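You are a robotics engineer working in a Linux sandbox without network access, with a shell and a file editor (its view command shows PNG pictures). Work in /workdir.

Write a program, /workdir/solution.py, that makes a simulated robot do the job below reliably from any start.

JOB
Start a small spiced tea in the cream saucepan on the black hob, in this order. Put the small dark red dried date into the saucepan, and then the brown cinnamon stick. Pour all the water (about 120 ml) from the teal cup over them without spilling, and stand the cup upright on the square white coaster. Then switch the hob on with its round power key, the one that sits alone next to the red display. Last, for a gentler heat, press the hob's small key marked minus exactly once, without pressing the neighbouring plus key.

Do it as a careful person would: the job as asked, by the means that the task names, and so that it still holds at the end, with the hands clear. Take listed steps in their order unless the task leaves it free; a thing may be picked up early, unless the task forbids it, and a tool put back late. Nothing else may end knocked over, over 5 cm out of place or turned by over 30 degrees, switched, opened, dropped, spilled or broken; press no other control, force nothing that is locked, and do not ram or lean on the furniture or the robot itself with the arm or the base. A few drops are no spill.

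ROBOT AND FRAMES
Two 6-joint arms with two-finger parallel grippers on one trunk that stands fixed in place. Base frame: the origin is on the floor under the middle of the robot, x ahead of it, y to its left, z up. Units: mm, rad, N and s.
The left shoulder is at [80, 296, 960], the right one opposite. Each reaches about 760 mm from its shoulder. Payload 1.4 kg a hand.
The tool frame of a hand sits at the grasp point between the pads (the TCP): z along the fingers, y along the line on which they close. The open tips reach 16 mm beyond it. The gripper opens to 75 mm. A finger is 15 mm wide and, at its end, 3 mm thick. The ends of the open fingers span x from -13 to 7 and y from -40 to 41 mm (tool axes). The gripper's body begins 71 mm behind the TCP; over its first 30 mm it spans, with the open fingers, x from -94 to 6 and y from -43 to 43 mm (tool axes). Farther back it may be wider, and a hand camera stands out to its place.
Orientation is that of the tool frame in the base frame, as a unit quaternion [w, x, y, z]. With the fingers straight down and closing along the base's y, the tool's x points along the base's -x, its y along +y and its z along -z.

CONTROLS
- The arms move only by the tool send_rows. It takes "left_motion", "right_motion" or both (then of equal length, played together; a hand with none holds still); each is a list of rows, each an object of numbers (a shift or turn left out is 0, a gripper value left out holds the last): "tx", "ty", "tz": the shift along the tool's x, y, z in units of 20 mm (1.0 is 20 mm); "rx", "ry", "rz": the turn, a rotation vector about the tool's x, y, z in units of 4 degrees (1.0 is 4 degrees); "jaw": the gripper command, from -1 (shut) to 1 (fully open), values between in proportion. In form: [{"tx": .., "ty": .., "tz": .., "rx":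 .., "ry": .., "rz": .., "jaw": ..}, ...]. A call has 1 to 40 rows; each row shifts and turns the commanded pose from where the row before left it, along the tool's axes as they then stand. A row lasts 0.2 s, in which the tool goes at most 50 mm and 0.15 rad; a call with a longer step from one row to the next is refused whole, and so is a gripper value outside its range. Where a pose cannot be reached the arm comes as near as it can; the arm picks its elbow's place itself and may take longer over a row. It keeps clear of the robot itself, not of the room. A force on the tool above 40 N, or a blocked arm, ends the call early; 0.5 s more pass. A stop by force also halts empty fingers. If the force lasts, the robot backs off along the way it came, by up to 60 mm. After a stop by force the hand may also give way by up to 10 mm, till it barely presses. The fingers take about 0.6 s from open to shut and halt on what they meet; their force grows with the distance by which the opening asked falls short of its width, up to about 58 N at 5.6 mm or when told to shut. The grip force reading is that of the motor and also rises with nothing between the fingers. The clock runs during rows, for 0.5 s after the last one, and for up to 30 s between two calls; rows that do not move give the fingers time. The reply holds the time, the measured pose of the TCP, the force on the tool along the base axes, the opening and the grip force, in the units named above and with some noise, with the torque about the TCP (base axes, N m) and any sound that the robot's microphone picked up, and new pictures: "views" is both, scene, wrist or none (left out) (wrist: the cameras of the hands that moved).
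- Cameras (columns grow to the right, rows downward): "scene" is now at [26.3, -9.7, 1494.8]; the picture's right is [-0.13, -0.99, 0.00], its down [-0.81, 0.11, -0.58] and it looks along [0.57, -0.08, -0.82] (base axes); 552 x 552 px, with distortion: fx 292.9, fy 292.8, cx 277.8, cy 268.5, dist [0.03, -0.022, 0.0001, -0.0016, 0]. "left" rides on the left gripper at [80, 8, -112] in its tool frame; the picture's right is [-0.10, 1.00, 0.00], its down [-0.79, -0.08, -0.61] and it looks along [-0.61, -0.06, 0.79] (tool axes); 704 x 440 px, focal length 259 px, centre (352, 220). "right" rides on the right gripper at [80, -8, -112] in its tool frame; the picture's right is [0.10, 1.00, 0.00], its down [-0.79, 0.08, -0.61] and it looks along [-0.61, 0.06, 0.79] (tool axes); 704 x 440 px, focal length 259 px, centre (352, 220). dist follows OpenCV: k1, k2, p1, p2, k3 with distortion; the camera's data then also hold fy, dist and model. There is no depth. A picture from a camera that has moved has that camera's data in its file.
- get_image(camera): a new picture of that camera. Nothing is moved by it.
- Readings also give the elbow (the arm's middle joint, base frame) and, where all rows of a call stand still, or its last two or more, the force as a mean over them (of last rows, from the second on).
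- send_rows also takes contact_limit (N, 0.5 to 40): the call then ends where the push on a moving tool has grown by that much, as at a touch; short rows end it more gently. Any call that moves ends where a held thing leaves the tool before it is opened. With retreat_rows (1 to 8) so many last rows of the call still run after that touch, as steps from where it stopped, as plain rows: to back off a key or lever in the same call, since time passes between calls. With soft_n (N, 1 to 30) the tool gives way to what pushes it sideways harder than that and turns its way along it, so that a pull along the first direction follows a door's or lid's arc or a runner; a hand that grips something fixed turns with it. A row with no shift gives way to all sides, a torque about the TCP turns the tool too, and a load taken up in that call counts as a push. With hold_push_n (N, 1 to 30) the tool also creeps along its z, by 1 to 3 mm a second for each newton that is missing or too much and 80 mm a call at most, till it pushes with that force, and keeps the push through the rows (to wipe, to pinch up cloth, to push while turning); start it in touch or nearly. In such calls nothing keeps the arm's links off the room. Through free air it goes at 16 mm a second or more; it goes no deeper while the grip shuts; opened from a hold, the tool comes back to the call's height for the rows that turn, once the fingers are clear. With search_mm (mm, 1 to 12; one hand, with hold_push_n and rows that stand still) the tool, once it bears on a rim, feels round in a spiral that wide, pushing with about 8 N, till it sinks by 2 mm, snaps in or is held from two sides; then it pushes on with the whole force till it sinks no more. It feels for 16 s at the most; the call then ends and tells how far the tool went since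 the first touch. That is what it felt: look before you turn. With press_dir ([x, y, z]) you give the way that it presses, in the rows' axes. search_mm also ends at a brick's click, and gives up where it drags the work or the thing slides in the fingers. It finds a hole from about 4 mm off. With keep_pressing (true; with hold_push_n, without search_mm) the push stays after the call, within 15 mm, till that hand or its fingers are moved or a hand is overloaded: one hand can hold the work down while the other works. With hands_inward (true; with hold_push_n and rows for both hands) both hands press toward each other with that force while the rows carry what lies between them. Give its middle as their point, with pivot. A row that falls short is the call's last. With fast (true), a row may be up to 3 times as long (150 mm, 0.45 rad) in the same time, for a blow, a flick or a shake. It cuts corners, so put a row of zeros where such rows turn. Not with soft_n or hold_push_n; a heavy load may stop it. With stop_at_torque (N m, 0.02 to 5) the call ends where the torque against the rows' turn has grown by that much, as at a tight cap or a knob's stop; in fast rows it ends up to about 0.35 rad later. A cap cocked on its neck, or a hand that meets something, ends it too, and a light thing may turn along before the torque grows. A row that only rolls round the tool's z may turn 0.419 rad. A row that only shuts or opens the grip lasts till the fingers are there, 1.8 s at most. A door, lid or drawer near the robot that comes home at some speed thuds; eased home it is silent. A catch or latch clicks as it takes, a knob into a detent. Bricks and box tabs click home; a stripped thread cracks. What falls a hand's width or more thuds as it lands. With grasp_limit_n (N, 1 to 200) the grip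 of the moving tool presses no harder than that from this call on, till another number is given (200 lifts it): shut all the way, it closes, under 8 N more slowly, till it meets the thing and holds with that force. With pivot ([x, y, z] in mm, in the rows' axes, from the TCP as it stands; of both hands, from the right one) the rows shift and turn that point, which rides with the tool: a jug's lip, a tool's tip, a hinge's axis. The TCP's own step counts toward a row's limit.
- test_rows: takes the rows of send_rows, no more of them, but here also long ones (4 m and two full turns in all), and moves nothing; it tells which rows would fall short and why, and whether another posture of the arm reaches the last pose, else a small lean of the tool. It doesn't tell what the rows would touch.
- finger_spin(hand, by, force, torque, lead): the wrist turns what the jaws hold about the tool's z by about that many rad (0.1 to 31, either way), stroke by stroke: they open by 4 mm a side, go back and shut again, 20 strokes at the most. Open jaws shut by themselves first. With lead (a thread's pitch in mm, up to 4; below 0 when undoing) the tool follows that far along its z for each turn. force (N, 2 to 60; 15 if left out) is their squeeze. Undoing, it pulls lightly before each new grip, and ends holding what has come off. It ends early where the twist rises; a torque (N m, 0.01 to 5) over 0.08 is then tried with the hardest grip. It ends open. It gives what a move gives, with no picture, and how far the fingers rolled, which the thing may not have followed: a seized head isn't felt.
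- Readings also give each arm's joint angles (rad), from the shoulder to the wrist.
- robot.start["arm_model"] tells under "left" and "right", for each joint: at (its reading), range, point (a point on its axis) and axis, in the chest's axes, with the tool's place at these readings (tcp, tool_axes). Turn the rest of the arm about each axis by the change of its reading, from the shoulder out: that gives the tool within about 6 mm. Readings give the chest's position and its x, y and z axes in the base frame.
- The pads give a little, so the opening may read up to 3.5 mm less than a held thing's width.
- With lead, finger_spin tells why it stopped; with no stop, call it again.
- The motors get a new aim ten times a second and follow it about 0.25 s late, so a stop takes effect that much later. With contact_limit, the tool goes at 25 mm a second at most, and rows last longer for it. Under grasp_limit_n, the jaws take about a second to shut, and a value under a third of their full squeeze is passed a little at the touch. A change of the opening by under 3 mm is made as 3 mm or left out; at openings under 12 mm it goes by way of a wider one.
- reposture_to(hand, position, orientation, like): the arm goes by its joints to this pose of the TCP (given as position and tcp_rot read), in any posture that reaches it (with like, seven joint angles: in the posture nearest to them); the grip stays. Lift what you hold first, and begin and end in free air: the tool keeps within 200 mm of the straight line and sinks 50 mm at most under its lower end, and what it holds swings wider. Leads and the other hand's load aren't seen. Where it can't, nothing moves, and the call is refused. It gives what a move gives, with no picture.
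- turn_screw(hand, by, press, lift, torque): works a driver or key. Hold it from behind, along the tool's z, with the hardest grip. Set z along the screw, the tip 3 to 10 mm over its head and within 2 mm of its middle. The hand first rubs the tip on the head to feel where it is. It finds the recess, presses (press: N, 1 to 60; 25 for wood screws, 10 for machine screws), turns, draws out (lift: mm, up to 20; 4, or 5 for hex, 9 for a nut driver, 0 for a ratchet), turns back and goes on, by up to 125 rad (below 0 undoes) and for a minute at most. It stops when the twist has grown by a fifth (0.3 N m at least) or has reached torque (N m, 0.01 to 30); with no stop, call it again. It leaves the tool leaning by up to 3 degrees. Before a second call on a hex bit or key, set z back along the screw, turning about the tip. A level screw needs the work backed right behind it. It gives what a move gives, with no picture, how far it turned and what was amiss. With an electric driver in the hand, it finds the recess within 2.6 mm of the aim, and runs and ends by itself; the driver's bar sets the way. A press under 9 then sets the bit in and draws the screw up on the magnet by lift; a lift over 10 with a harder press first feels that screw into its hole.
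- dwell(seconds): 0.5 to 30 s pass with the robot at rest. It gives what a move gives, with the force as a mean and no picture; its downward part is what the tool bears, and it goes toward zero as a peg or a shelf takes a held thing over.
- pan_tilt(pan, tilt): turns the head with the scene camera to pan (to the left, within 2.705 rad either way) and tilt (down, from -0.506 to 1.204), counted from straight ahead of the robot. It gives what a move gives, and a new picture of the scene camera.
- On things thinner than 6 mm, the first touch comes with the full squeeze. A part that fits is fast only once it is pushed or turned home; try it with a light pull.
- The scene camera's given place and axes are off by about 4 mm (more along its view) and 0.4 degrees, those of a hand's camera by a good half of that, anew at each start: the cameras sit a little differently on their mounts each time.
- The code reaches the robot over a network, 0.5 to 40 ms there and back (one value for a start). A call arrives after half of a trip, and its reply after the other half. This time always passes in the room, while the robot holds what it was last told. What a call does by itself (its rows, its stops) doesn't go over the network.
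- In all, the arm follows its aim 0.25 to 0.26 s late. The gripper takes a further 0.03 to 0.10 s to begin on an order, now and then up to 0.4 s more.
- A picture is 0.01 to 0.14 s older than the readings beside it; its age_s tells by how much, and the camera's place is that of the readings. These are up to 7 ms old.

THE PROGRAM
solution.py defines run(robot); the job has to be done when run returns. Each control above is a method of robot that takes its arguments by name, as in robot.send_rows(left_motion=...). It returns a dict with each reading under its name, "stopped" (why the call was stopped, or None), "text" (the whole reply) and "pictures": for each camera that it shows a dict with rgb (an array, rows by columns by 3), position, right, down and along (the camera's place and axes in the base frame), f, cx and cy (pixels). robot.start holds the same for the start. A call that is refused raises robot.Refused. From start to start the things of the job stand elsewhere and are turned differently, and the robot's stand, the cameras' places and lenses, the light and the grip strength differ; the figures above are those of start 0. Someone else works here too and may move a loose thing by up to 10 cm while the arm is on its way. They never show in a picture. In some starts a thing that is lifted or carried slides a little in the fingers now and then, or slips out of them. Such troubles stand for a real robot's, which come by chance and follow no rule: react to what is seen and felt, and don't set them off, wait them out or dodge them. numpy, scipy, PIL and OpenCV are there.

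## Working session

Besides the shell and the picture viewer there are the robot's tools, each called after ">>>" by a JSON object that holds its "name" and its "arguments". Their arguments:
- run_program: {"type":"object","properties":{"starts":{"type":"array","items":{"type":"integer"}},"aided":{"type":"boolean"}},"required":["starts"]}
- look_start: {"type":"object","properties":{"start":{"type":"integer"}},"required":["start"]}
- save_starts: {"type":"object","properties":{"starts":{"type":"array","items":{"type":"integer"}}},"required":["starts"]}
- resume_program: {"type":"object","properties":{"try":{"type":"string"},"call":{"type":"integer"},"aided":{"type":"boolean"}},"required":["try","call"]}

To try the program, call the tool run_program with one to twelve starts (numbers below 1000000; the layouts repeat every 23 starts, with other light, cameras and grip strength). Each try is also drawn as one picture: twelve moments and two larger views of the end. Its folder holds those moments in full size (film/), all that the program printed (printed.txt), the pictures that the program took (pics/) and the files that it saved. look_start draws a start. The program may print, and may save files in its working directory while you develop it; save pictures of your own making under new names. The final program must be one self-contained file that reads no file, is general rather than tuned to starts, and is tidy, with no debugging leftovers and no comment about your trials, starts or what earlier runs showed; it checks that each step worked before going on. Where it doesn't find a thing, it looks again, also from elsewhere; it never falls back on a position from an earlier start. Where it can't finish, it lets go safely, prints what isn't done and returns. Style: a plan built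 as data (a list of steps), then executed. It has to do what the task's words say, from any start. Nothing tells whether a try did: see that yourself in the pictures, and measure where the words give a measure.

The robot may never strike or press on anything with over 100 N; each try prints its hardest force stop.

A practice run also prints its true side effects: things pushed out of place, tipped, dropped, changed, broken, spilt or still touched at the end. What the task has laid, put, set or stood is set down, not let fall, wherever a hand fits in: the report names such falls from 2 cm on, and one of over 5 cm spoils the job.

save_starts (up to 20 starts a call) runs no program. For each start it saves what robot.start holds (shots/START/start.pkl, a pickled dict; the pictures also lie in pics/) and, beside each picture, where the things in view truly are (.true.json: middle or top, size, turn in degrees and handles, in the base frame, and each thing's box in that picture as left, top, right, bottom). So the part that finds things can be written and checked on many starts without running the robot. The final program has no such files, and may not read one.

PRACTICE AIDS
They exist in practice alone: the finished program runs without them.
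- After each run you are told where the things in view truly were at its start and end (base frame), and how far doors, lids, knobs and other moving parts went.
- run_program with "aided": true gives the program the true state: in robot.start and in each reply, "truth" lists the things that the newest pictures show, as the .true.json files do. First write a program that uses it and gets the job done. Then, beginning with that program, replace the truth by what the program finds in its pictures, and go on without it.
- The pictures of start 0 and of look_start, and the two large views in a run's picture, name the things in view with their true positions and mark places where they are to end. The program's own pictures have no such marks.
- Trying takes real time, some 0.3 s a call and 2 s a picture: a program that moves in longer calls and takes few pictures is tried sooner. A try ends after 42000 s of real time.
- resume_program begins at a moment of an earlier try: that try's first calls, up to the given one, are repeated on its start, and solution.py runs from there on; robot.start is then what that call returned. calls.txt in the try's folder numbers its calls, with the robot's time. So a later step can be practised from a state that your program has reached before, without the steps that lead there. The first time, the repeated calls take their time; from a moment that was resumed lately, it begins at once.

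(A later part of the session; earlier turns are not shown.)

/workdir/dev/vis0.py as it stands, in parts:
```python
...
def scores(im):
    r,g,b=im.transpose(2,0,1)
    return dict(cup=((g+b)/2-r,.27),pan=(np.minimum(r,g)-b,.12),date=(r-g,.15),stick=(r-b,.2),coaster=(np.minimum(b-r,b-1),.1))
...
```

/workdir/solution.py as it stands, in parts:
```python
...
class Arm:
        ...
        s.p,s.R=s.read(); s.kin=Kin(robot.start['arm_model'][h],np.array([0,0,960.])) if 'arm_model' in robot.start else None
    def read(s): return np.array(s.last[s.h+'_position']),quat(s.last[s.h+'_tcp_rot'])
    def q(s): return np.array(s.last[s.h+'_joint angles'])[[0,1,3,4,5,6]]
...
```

```bash
cd /workdir
mkdir -p dev/src; cat > dev/src/10_head.py <<'E'
"""Start a spiced tea: date and cinnamon into the pan, water over them, cup on its coaster, hob on, minus once.

The arms' readings are some degrees off, so every picture refines one estimate that holds both the places of
the things and the errors of the joints and cameras. Poses and routes are searched against that estimate.
Units are mm, rad and N, in the base frame unless a name says otherwise.
"""
from dataclasses import dataclass

import cv2
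import numpy as np
from scipy.ndimage import gaussian_filter1d, map_coordinates
from scipy.spatial.transform import Rotation

DEG = np.pi / 180
X, Y, Z = np.eye(3)


class Failed(Exception):
    """A step could not be done."""


# ---------------------------------------------------------------- geometry

def turn(axis, angle):
    """Rotation matrices about the coordinate axis number `axis`."""
    angle = np.asarray(angle, float)
    i, j = (axis + 1) % 3, (axis + 2) % 3
    out = np.zeros(angle.shape + (3, 3))
    out[..., axis, axis] = 1
    out[..., i, i] = out[..., j, j] = np.cos(angle)
    out[..., j, i] = np.sin(angle)
    out[..., i, j] = -out[..., j, i]
    return out


def rotation(vector):
    return cv2.Rodrigues(np.array(vector, float))[0]


def rotation_vector(matrix):
    return Rotation.from_matrix(matrix).as_rotvec()


def norm(vectors):
    return np.linalg.norm(vectors, axis=-1)


def excess(value, limit=0.0):
    return np.maximum(value - limit, 0)


def circle(radius, z, count=40):
    angle = np.arange(count) * 2 * np.pi / count
    return np.c_[radius * np.cos(angle), radius * np.sin(angle), np.full(count, float(z))]


def lathe(*profile, count=40):
    """Points on a body of revolution, from (radius, height) pairs."""
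    return np.concatenate([circle(radius, z, count) for radius, z in profile])


def corners(xs, ys, zs):
    return np.array([[x, y, z] for x in xs for y in ys for z in zs], float)


def line(start, end, spacing):
    start, end = np.array(start, float), np.array(end, float)
    return np.linspace(start, end, int(np.ceil(norm(end - start) / spacing)) + 1)


def pointing(heading, lean, side=0.0, roll=0.0):
    """A tool orientation: fingers down and camera behind, then leant towards `heading`, aside, and rolled."""
    return turn(2, heading) @ turn(1, np.pi - lean) @ turn(0, side) @ turn(2, roll)


# ---------------------------------------------------------------- the things and the hand

HOB_HALF, HOB_HEIGHT = np.array([145.0, 175.0]), 48.0
KEYS = {"minus": (-100.0, -140.0, 49.5), "plus": (-50.0, -140.0, 49.5), "power": (100.0, -140.0, 49.5)}
KEY_RADIUS = 10.5
DISPLAY = np.array([25.0, -140.0, 49.0])
PAN_RADIUS, PAN_HEIGHT, PAN_FLOOR = 95.0, 76.5, 4.0
CUP_FOOT, CUP_RIM, CUP_HEIGHT = 24.3, 34.5, 100.0
COASTER_HALF, COASTER_HEIGHT = 45.0, 4.0
KETTLE_HANDLE = np.array([[62, 0, 190], [95, 0, 170], [112, 0, 135], [104, 0, 82]], float)


@dataclass(frozen=True)
class Kind:
    """What a thing looks like. Shapes stand on z = 0 and are long along x."""
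    shape: np.ndarray       # points whose convex hull is its outline
    colour: object          # score of white-balanced r, g, b: high on the thing
    level: float            # that score's threshold
    rough: float            # how far the real outline may be from the shape
    oriented: bool = False  # whether its turn shows in its outline


KINDS = {
    "pan": Kind(lathe((92.8, 10.4), (PAN_RADIUS, PAN_HEIGHT), count=60),
                lambda r, g, b: np.minimum(r, g) - b - excess(r - g, 0.08), 0.13, 0.8),
    "cup": Kind(lathe((CUP_FOOT, 0), (CUP_RIM, CUP_HEIGHT)),
                lambda r, g, b: np.minimum(g, b) - r - excess(r, 0.55), 0.17, 0.7),
    "date": Kind(lathe(*[(np.cos(a), 1 + np.sin(a)) for a in np.linspace(-1.4, 1.4, 9)], count=20) * (14.5, 10.5, 9),
                 lambda r, g, b: r - g - 2 * excess(g - b) - excess(r, 1.0), 0.13, 0.5, True),
    "stick": Kind(lathe((6, -35), (6, 35), count=12)[:, ::-1] + 6 * Z,
                  lambda r, g, b: np.minimum(r - g, 2.2 * (g - b)), 0.11, 0.6, True),
    "coaster": Kind(corners((-COASTER_HALF, COASTER_HALF), (-COASTER_HALF, COASTER_HALF), (COASTER_HEIGHT,)),
                    lambda r, g, b: np.minimum(b - r + 0.25 * (b - 1.3), b - 1), 0.13, 0.8, True),
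    "jug": Kind(lathe((46, 0), (63.5, 240)),
                lambda r, g, b: np.minimum(g, b) - r - excess(0.45 - r) - excess(b, 1.25), 0.07, 3.0),
    "kettle": Kind(np.concatenate([KETTLE_HANDLE + offset for offset in corners((-7, 7), (-12, 12), (0,))]),
                   lambda r, g, b: np.minimum(g - b, 3 * (r - g)), 0.38, 4.0, True),
}
DARK = Kind(np.zeros((0, 3)), lambda r, g, b: -g, 0.15, 0.3)
GLOW = Kind(np.zeros((0, 3)), lambda r, g, b: np.minimum(r - g, r - 0.6), 0.25, 1.5)

OPEN = 75.0
TIP = np.array([-5.0, 0.0, 16.0])
FINGER = np.array([[3, 0, 16], [3, 3, 16], [-13, 0, 16], [-13, 3, 16], [8, 0, -66], [8, 23, -56], [8, 23, -66],
                   [-95, 0, -54], [-95, 23, -56], [-95, 23, -66]], float)
RAILS = corners((-94, 6), (-43, 43), (-66, -88))


def fingers(opening):
    return [(FINGER + Y * opening / 2) * (1, side, 1) for side in (-1, 1)]


E
cat > dev/src/20_arm.py <<'E'
# ---------------------------------------------------------------- arms

class Kinematics:
    """Closed-form kinematics of one arm, with the lengths taken from the robot's own arm model."""
    SQUARE = np.array([0, 0, np.pi / 2, 0, np.pi / 2, 0])
    TOOL = turn(1, np.pi / 2)
    LEAST_ELBOW = 0.44

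    def __init__(self, model, chest):
        self.live = [i for i, (low, high) in enumerate(model["range"]) if high > low]
        at, limits, axes = (np.array(model[key], float)[self.live] for key in ("at", "range", "axis"))
        points = np.vstack([np.array(model["point"])[self.live], model["tcp"]]) + chest
        for i in range(6):
            step = rotation(axes[i] / norm(axes[i]) * (self.SQUARE[i] - at[i]))
            points[i + 1:] = (points[i + 1:] - points[i]) @ step.T + points[i]
            axes[i + 1:] = axes[i + 1:] @ step.T
        self.sign = np.sign(axes.sum(axis=1))
        self.low, self.high = limits.T + [[0.03], [-0.03]]
        self.low[2] = self.LEAST_ELBOW
        self.base = points[0] * (1, 1, 0)
        flat = (points - self.base) * (1, 0, 1)
        centre = np.array([flat[4, 0], 0, flat[5, 2]])
        self.shoulder, self.upper, self.fore = flat[1], flat[2] - flat[1], flat[3] - flat[2]
        self.link, self.hand = centre[0] - flat[3, 0], flat[6] - centre

    def chain(self, q):
        """The points (shoulder, elbow, wrist, wrist centre, TCP) and the frames of wrist link and tool."""
        a = (np.asarray(q) - self.SQUARE) * self.sign
        frame = turn(2, a[..., 0])
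        points = [self.base + frame @ self.shoulder]
        for i, length in ((1, self.upper), (2, self.fore), (3, self.link * X)):
            frame = frame @ turn(1, a[..., i])
            points.append(points[-1] + frame @ length)
        hand = frame @ turn(2, a[..., 4]) @ turn(0, a[..., 5])
        return points + [points[-1] + hand @ self.hand], frame, hand @ self.TOOL

    def pose(self, q):
        points, _, tool = self.chain(q)
        return points[-1], tool

    def joints(self, position, tool):
        """Joint angles for tool poses, and by how much each pose is out of reach."""
        hand = tool @ self.TOOL.T
        centre = position - hand @ self.hand - self.base
        swing = np.arctan2(centre[..., 1], centre[..., 0])
        m = turn(2, -swing) @ hand
        pitch = np.arctan2(-m[..., 2, 0], m[..., 0, 0])
        out = norm(centre[..., :2]) - self.link * np.cos(pitch) - self.shoulder[0]
        up = centre[..., 2] + self.link * np.sin(pitch) - self.shoulder[2]
        upper, fore, span = norm(self.upper), norm(self.fore), np.hypot(out, up)
        bend = np.arccos(np.clip((span ** 2 - upper ** 2 - fore ** 2) / (2 * upper * fore), -1, 1))
        shoulder = np.arctan2(out, up) - np.arctan2(fore * np.sin(bend), upper + fore * np.cos(bend))
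        elbow = bend - np.arctan2(self.fore[0], self.fore[2])
        a = np.stack([swing, shoulder, elbow, pitch - shoulder - elbow, np.arcsin(np.clip(m[..., 1, 0], -1, 1)),
                      np.arctan2(-m[..., 1, 2], m[..., 1, 1])], axis=-1)
        return a * self.sign + self.SQUARE, excess(span, upper + fore)


class Arm:
    """Drives one arm along paths of motor angles and makes up for the friction and sag of its soft joints."""
    FRICTION = np.array([0.2, 0.55, 0.5, 0.4, 0.35, 0.35]) * DEG
    BACKLASH = 0.25 * DEG
    ROW_SHIFT, ROW_TURN, MOST_ROWS = 36.0, 0.125, 40

    def __init__(self, robot, name):
        self.robot, self.name = robot, name
        self.kin = Kinematics(robot.start["arm_model"][name], np.array(robot.start["chest position"]))
        self.q = np.array(robot.start[name + "_joint angles"])[self.kin.live]
        self.aim = self.q.copy()        # the angles last commanded
        self.way = np.zeros(6)          # to which side each joint last moved, -1 to 1
        self.opening = robot.start[name + "_gripper_width"]
        self.held = None
        self.reply = robot.start

    def take(self, reply):
        q = np.array(reply[self.name + "_joint angles"])[self.kin.live]
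        self.way = np.clip(self.way + (q - self.q) / self.BACKLASH, -1, 1)
        self.q, self.opening, self.reply = q, reply[self.name + "_gripper_width"], reply

    def send(self, rows, **options):
        self.take(self.robot.send_rows(**{self.name + "_motion": rows}, **options))
        return self.reply

    def aims(self, path, pace):
        """Commands, one per row, that take the joints through the waypoints."""
        steps = [self.q]
        for goal in path:
            position, tool = self.kin.pose(np.linspace(steps[-1], goal, 9))
            turns = rotation_vector(tool[:-1].transpose(0, 2, 1) @ tool[1:])
            rows = 8 * max(norm(np.diff(position, axis=0)).max() / self.ROW_SHIFT, norm(turns).max() / self.ROW_TURN)
            steps += list(np.linspace(steps[-1], goal, int(rows / pace) + 2)[1:])
        sag = self.aim - self.q - self.FRICTION * self.way
        way, aims = self.way, []
        for before, after in zip(steps, steps[1:]):
            way = np.clip(way + (after - before) / (0.12 * DEG), -1, 1)
            aims.append(np.clip(after + sag + self.FRICTION * way, self.kin.low - 0.02, self.kin.high + 0.02))
        return np.array(aims)

    def rows(self, aims):
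        position, tool = self.kin.pose(aims)
        back = tool[:-1].transpose(0, 2, 1)
        shifts = (back @ np.diff(position, axis=0)[..., None])[..., 0] / 20
        turns = rotation_vector(back @ tool[1:]) / (4 * DEG)
        return [dict(zip(("tx", "ty", "tz", "rx", "ry", "rz"), row)) for row in np.c_[shifts, turns].tolist()]

    def follow(self, path, pace=1.0, opening=None, **options):
        """Go through waypoints of motor angles. Returns why the arm stopped early, or None."""
        aims = self.aims(path, pace)
        for first in range(0, len(aims), self.MOST_ROWS):
            part = np.vstack([self.aim, aims[first:first + self.MOST_ROWS]])
            rows = self.rows(part)
            if opening is not None:
                rows[0]["jaw"] = 2 * opening / OPEN - 1
            reply = self.send(rows, **options)
            if reply["stopped"] or "out of reach" in reply["text"]:
                self.aim = self.q + (part[0] - self.q) * 0
                return reply["stopped"] or "out of reach"
            self.aim = part[-1]
            self.way = np.where(abs(part[-1] - part[-2]) > 2 * self.FRICTION, np.sign(part[-1] - part[-2]), self.way)
        return None

    def settle(self, goal, tolerance, tries=4):
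        """Nudge the joints until the tool rests within `tolerance` of where the motor angles `goal` put it."""
        position, tool = self.kin.pose(goal)
        for _ in range(tries):
            now, now_tool = self.kin.pose(self.q)
            if norm(now - position) < tolerance and norm(rotation_vector(now_tool.T @ tool)) < 0.6 * DEG * tolerance:
                break
            stopped = self.follow([goal])
            if stopped:
                return stopped
        return None

    def grip(self, opening, force=200, **options):
        """Set the jaws and give them time to get there."""
        row = {"jaw": 2 * float(np.clip(opening, 0, OPEN)) / OPEN - 1}
        return self.send([row] * 2, grasp_limit_n=force, **options)


E
cat > dev/src/30_see.py <<'E'
# ---------------------------------------------------------------- pictures

class Camera:
    """A pinhole camera; the columns of `axes` are its right, down and along."""

    def __init__(self, position, axes, focal, centre):
        self.position, self.axes, self.focal, self.centre = position, axes, focal, centre

    def depth(self, points):
        return (points - self.position) @ self.axes[:, 2]

    def project(self, points):
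        local = (points - self.position) @ self.axes
        return local[..., :2] / np.maximum(local[..., 2:], 5) * self.focal + self.centre

    def on_level(self, pixels, z):
        """Where the rays through pixels meet the height z; far off for rays that never do."""
        flat = (np.asarray(pixels, float) - self.centre) / self.focal
        rays = flat @ self.axes[:, :2].T + self.axes[:, 2]
        return self.position + rays * (z - self.position[2]) / np.minimum(rays[..., 2:], -1e-3)


class Picture:
    """One undistorted picture, its colours divided by the beige of the worktop and walls."""

    def __init__(self, data):
        focal, centre = np.array([data["f"], data.get("fy", data["f"])]), np.array([data["cx"], data["cy"]]) - 0.5
        rgb = np.ascontiguousarray(data["rgb"])
        if data.get("dist") is not None:
            lens = np.array([[focal[0], 0, centre[0]], [0, focal[1], centre[1]], [0, 0, 1]])
            rgb = cv2.undistort(rgb, lens, np.array(data["dist"], float))
        axes = Rotation.from_matrix(np.array([data["right"], data["down"], data["along"]]).T).as_matrix()
        self.stated = Camera(np.array(data["position"], float), axes, focal, centre)
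        image = cv2.GaussianBlur(rgb.astype(np.float32), (0, 0), 0.7)
        r, g, b = sample = image[::3, ::3].reshape(-1, 3).T + 1
        beige = (g > 90) & (r < 248) & (abs(np.log(r / g) - 0.06) < 0.12) & (abs(np.log(g / b) - 0.12) < 0.14)
        white = np.median(sample[:, beige], axis=1) if beige.sum() > 200 else np.array([170.0, 160.0, 142.0])
        self.image = image / white.astype(np.float32)
        self.size = np.array(image.shape[1::-1])
        self.scores = {}

    def score(self, kind):
        if kind.colour not in self.scores:
            self.scores[kind.colour] = kind.colour(*self.image.transpose(2, 0, 1)).astype(np.float32)
        return self.scores[kind.colour]

    def blank(self):
        return np.zeros(self.image.shape[:2], np.uint8)

    def blobs(self, kind, hidden):
        """The connected patches of a thing's colour, each as (pixels, the colours round it)."""
        mask = ((self.score(kind) > kind.level) & (hidden == 0)).astype(np.uint8)
        count, labels, stats, _ = cv2.connectedComponentsWithStats(cv2.morphologyEx(mask, cv2.MORPH_OPEN, disc(1)))
        for label in range(1, count):
            left, top, width, height, area = stats[label]
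            if area < 10:
                continue
            window = np.s_[max(top - 8, 0):top + height + 8, max(left - 8, 0):left + width + 8]
            patch = (labels[window] == label).astype(np.uint8)
            around = (cv2.dilate(patch, disc(6)) > cv2.dilate(patch, disc(3))) & (hidden[window] == 0)
            yield np.argwhere(patch)[:, ::-1] + (window[1].start, window[0].start), self.image[window][around]

    def edges(self, kind, pixels, normals, reach):
        """How far along each outward normal the thing's colour ends; NaN where no clear edge shows."""
        steps = np.arange(-reach - 3, reach + 3.1, 0.5)
        profile = sample_at(self.score(kind), pixels[:, None] + normals[:, None] * steps[:, None])
        drop = -gaussian_filter1d(profile, 2.0, axis=1, order=1, mode="nearest") * 8
        best = (drop * np.exp(-0.5 * (steps / reach) ** 2))[:, 6:-6].argmax(axis=1) + 6
        rows = np.arange(len(pixels))
        for _ in range(2):
            best = best + np.stack([drop[rows, best + shift] for shift in (-1, 0, 1)]).argmax(axis=0) - 1
        before, peak, after = (drop[rows, best + shift] for shift in (-1, 0, 1))
        offset = steps[best] + 0.25 * (before - after) / np.minimum(before - 2 * peak + after, -1e-6)
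        return np.where((peak > 0.55 * kind.level) & (peak >= before) & (peak >= after), offset, np.nan)

    def top_view(self, camera, centre, frame, half, step):
        """The picture resampled on a level patch round `centre`, whose axes are those of `frame`."""
        xs, ys = np.meshgrid(*(np.arange(-h, h + step / 2, step) for h in half))
        pixels = camera.project(centre + np.dstack([xs, ys, 0 * xs]) @ frame.T)
        return cv2.remap(self.image, pixels.astype(np.float32), None, cv2.INTER_LINEAR)

    def ring(self, camera, centre, reach):
        """The pixel at the middle of the key's white ring that lies within `reach` of `centre`, or None."""
        step, half = 0.5, KEY_RADIUS + 5
        blur = max(1.0, 0.9 * camera.depth(centre) / camera.focal[0])
        grid = np.arange(-half, half + step / 2, step)
        radius = np.hypot(*np.meshgrid(grid, grid))
        pattern = np.exp(-0.5 * ((radius - KEY_RADIUS) / blur) ** 2) + 0.6 * np.exp(-0.5 * (radius / 4) ** 2)
        view = self.top_view(camera, centre, np.eye(3), (half + reach,) * 2, step)[..., 1:].mean(axis=2)
        match = cv2.matchTemplate(np.minimum(view, np.median(view) + 0.45), pattern.astype(np.float32),
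                                  cv2.TM_CCOEFF_NORMED)
        _, best, _, at = cv2.minMaxLoc(match)
        shift = np.array(at) * step - reach
        return camera.project(centre + np.r_[shift, 0]) if best > 0.5 and abs(shift).max() < reach - step else None


def disc(radius):
    return cv2.getStructuringElement(cv2.MORPH_ELLIPSE, (2 * radius + 1,) * 2)


def sample_at(image, pixels, outside=0.0):
    return map_coordinates(image, [pixels[..., 1], pixels[..., 0]], order=1, cval=outside, output=float)


def paint(mask, pixels):
    """Fill the convex hull of the pixels."""
    cv2.fillConvexPoly(mask, cv2.convexHull(np.clip(pixels, -5000, 5000).round().astype(np.int32)), 1)
    return mask


def outline(camera, points, count):
    """Evenly spaced places on the outline of a convex shape: weights that mix its points, and outward normals."""
    pixels = camera.project(points)
    hull = cv2.convexHull(pixels.astype(np.float32), returnPoints=False)[:, 0]
    ahead = np.roll(hull, -1)
    sides = pixels[ahead] - pixels[hull]
    ends = np.cumsum(norm(sides))
    at = (np.arange(count) + 0.5) / count * ends[-1]
    side = np.searchsorted(ends, at)
    part = 1 - (ends[side] - at) / norm(sides[side])
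    depth = np.maximum(camera.depth(points), 5)
    near, far = (1 - part) / depth[hull[side]], part / depth[ahead[side]]
    weights = np.zeros((count, len(points)))
    weights[np.arange(count), hull[side]] = near / (near + far)
    weights[np.arange(count), ahead[side]] = far / (near + far)
    return weights, sides[side][:, ::-1] * (1, -1) / norm(sides[side])[:, None]


# ---------------------------------------------------------------- estimate

@dataclass
class Sighting:
    """Points of one thing that were seen at pixels, each measured along one direction of the picture."""
    name: str
    points: np.ndarray      # in the thing's own frame
    pixels: np.ndarray
    normals: np.ndarray
    noise: float            # of each point alone, in pixels
    shift: float = 0.3      # of all of them together
    swell: float = 0.0      # of the outline's thickness

    @classmethod
    def of_spot(cls, name, point, pixel, noise):
        return cls(name, np.array([point] * 2), np.array([pixel] * 2), np.eye(2), noise, 0.0)


class Estimate:
    """A Gaussian over named blocks of numbers, refined by a robust iterated Kalman step."""

    def __init__(self):
        self.mean, self.cov, self.blocks = np.zeros(0), np.zeros((0, 0)), {}

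    def __getitem__(self, name):
        return self.mean[self.blocks[name]]

    def __contains__(self, name):
        return name in self.blocks

    def copy(self):
        other = Estimate()
        other.mean, other.cov, other.blocks = self.mean.copy(), self.cov.copy(), dict(self.blocks)
        return other

    def reset(self, name, mean, spread):
        if name not in self.blocks:
            self.blocks[name] = np.arange(len(spread)) + len(self.mean)
            self.mean, self.cov = np.pad(self.mean, (0, len(spread))), np.pad(self.cov, (0, len(spread)))
        self.fade(name, 0.0, spread)
        self.mean[self.blocks[name]] = mean

    def fade(self, name, keep, spread):
        """Forget all but the part `keep` of a block that varies about zero by `spread`."""
        block = self.blocks[name]
        self.mean[block] *= keep
        self.cov[block] *= keep
        self.cov[:, block] *= keep
        self.loosen(name, np.sqrt(1 - keep ** 2) * np.asarray(spread))

    def loosen(self, name, spread):
        self.cov[self.blocks[name], self.blocks[name]] += np.square(spread)

    def refined(self, names, misses, noise, shared):
        """The estimate that also explains `misses(estimate)`, which depend on the named blocks, and those misses."""
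        new, used = self.copy(), np.concatenate([self.blocks[name] for name in names])
        steps = 1e-3 * np.sqrt(self.cov[used, used]) + 1e-9
        trust = None
        for _ in range(6):
            miss, slope = misses(new), np.zeros((len(noise), len(self.mean)))
            for index, step in zip(used, steps):
                new.mean[index] += step
                slope[:, index] = (misses(new) - miss) / step
                new.mean[index] -= step
            expected = slope @ self.cov @ slope.T + shared
            if trust is None:
                trust = 1 / (1 + miss ** 2 / (expected.diagonal() + noise ** 2) / 4) ** 2
            for _ in range(3):
                inverse = np.linalg.inv(expected + np.diag(noise ** 2 / trust))
                pull = inverse @ (slope @ (new.mean - self.mean) - miss)
                trust = 1 / (1 + (noise / trust * pull / 2) ** 2)
            before, new.mean = new.mean, self.mean + self.cov @ slope.T @ pull
            if abs(slope @ (new.mean - before)).max() < 0.2:
                break
        new.cov = self.cov - self.cov @ slope.T @ inverse @ slope @ self.cov
        new.cov = (new.cov + new.cov.T) / 2
        return new, misses(new)


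E
```

```text
(no output)
```

```bash
cd /workdir; ls; ls dev dev/src runs; cat dev/src/10_head.py
```

```text
dev
pics
runs
shots
solution.py
start0
view
dev:
base.py
camerr.py
col.py
e1.py
e2.py
e3.py
errm.py
feas.py
fit1.py
fk1.py
fric.py
mont.py
pnp0.py
poses.pkl
src
tab.py
v2.py
v3.py
v4.py
v5.py
vis0.py

dev/src:
10_head.py
20_arm.py
30_see.py

runs:
003_start3
004_start10
005_start1
005_start22
005_start3
"""Start a spiced tea: date and cinnamon into the pan, water over them, cup on its coaster, hob on, minus once.

The arms' readings are some degrees off, so every picture refines one estimate that holds both the places of
the things and the errors of the joints and cameras. Poses and routes are searched against that estimate.
Units are mm, rad and N, in the base frame unless a name says otherwise.
"""
from dataclasses import dataclass

import cv2
import numpy as np
from scipy.ndimage import gaussian_filter1d, map_coordinates
from scipy.spatial.transform import Rotation

DEG = np.pi / 180
X, Y, Z = np.eye(3)


class Failed(Exception):
    """A step could not be done."""


# ---------------------------------------------------------------- geometry

def turn(axis, angle):
    """Rotation matrices about the coordinate axis number `axis`."""
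    angle = np.asarray(angle, float)
    i, j = (axis + 1) % 3, (axis + 2) % 3
    out = np.zeros(angle.shape + (3, 3))
    out[..., axis, axis] = 1
    out[..., i, i] = out[..., j, j] = np.cos(angle)
    out[..., j, i] = np.sin(angle)
    out[..., i, j] = -out[..., j, i]
    return out


def rotation(vector):
    return cv2.Rodrigues(np.array(vector, float))[0]


def rotation_vector(matrix):
    return Rotation.from_matrix(matrix).as_rotvec()


def norm(vectors):
    return np.linalg.norm(vectors, axis=-1)


def excess(value, limit=0.0):
    return np.maximum(value - limit, 0)


def circle(radius, z, count=40):
    angle = np.arange(count) * 2 * np.pi / count
    return np.c_[radius * np.cos(angle), radius * np.sin(angle), np.full(count, float(z))]


def lathe(*profile, count=40):
    """Points on a body of revolution, from (radius, height) pairs."""
    return np.concatenate([circle(radius, z, count) for radius, z in profile])


def corners(xs, ys, zs):
    return np.array([[x, y, z] for x in xs for y in ys for z in zs], float)


def line(start, end, spacing):
    start, end = np.array(start, float), np.array(end, float)
    return np.linspace(start, end, int(np.ceil(norm(end - start) / spacing)) + 1)


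def pointing(heading, lean, side=0.0, roll=0.0):
    """A tool orientation: fingers down and camera behind, then leant towards `heading`, aside, and rolled."""
    return turn(2, heading) @ turn(1, np.pi - lean) @ turn(0, side) @ turn(2, roll)


# ---------------------------------------------------------------- the things and the hand

HOB_HALF, HOB_HEIGHT = np.array([145.0, 175.0]), 48.0
KEYS = {"minus": (-100.0, -140.0, 49.5), "plus": (-50.0, -140.0, 49.5), "power": (100.0, -140.0, 49.5)}
KEY_RADIUS = 10.5
DISPLAY = np.array([25.0, -140.0, 49.0])
PAN_RADIUS, PAN_HEIGHT, PAN_FLOOR = 95.0, 76.5, 4.0
CUP_FOOT, CUP_RIM, CUP_HEIGHT = 24.3, 34.5, 100.0
COASTER_HALF, COASTER_HEIGHT = 45.0, 4.0
KETTLE_HANDLE = np.array([[62, 0, 190], [95, 0, 170], [112, 0, 135], [104, 0, 82]], float)


@dataclass(frozen=True)
class Kind:
    """What a thing looks like. Shapes stand on z = 0 and are long along x."""
    shape: np.ndarray       # points whose convex hull is its outline
    colour: object          # score of white-balanced r, g, b: high on the thing
    level: float            # that score's threshold
    rough: float            # how far the real outline may be from the shape
    oriented: bool = False  # whether its turn shows in its outline


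KINDS = {
    "pan": Kind(lathe((92.8, 10.4), (PAN_RADIUS, PAN_HEIGHT), count=60),
                lambda r, g, b: np.minimum(r, g) - b - excess(r - g, 0.08), 0.13, 0.8),
    "cup": Kind(lathe((CUP_FOOT, 0), (CUP_RIM, CUP_HEIGHT)),
                lambda r, g, b: np.minimum(g, b) - r - excess(r, 0.55), 0.17, 0.7),
    "date": Kind(lathe(*[(np.cos(a), 1 + np.sin(a)) for a in np.linspace(-1.4, 1.4, 9)], count=20) * (14.5, 10.5, 9),
                 lambda r, g, b: r - g - 2 * excess(g - b) - excess(r, 1.0), 0.13, 0.5, True),
    "stick": Kind(lathe((6, -35), (6, 35), count=12)[:, ::-1] + 6 * Z,
                  lambda r, g, b: np.minimum(r - g, 2.2 * (g - b)), 0.11, 0.6, True),
    "coaster": Kind(corners((-COASTER_HALF, COASTER_HALF), (-COASTER_HALF, COASTER_HALF), (COASTER_HEIGHT,)),
                    lambda r, g, b: np.minimum(b - r + 0.25 * (b - 1.3), b - 1), 0.13, 0.8, True),
    "jug": Kind(lathe((46, 0), (63.5, 240)),
                lambda r, g, b: np.minimum(g, b) - r - excess(0.45 - r) - excess(b, 1.25), 0.07, 3.0),
    "kettle": Kind(np.concatenate([KETTLE_HANDLE + offset for offset in corners((-7, 7), (-12, 12), (0,))]),
                   lambda r, g, b: np.minimum(g - b, 3 * (r - g)), 0.38, 4.0, True),
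}
DARK = Kind(np.zeros((0, 3)), lambda r, g, b: -g, 0.15, 0.3)
GLOW = Kind(np.zeros((0, 3)), lambda r, g, b: np.minimum(r - g, r - 0.6), 0.25, 1.5)

OPEN = 75.0
TIP = np.array([-5.0, 0.0, 16.0])
FINGER = np.array([[3, 0, 16], [3, 3, 16], [-13, 0, 16], [-13, 3, 16], [8, 0, -66], [8, 23, -56], [8, 23, -66],
                   [-95, 0, -54], [-95, 23, -56], [-95, 23, -66]], float)
RAILS = corners((-94, 6), (-43, 43), (-66, -88))


def fingers(opening):
    return [(FINGER + Y * opening / 2) * (1, side, 1) for side in (-1, 1)]
```

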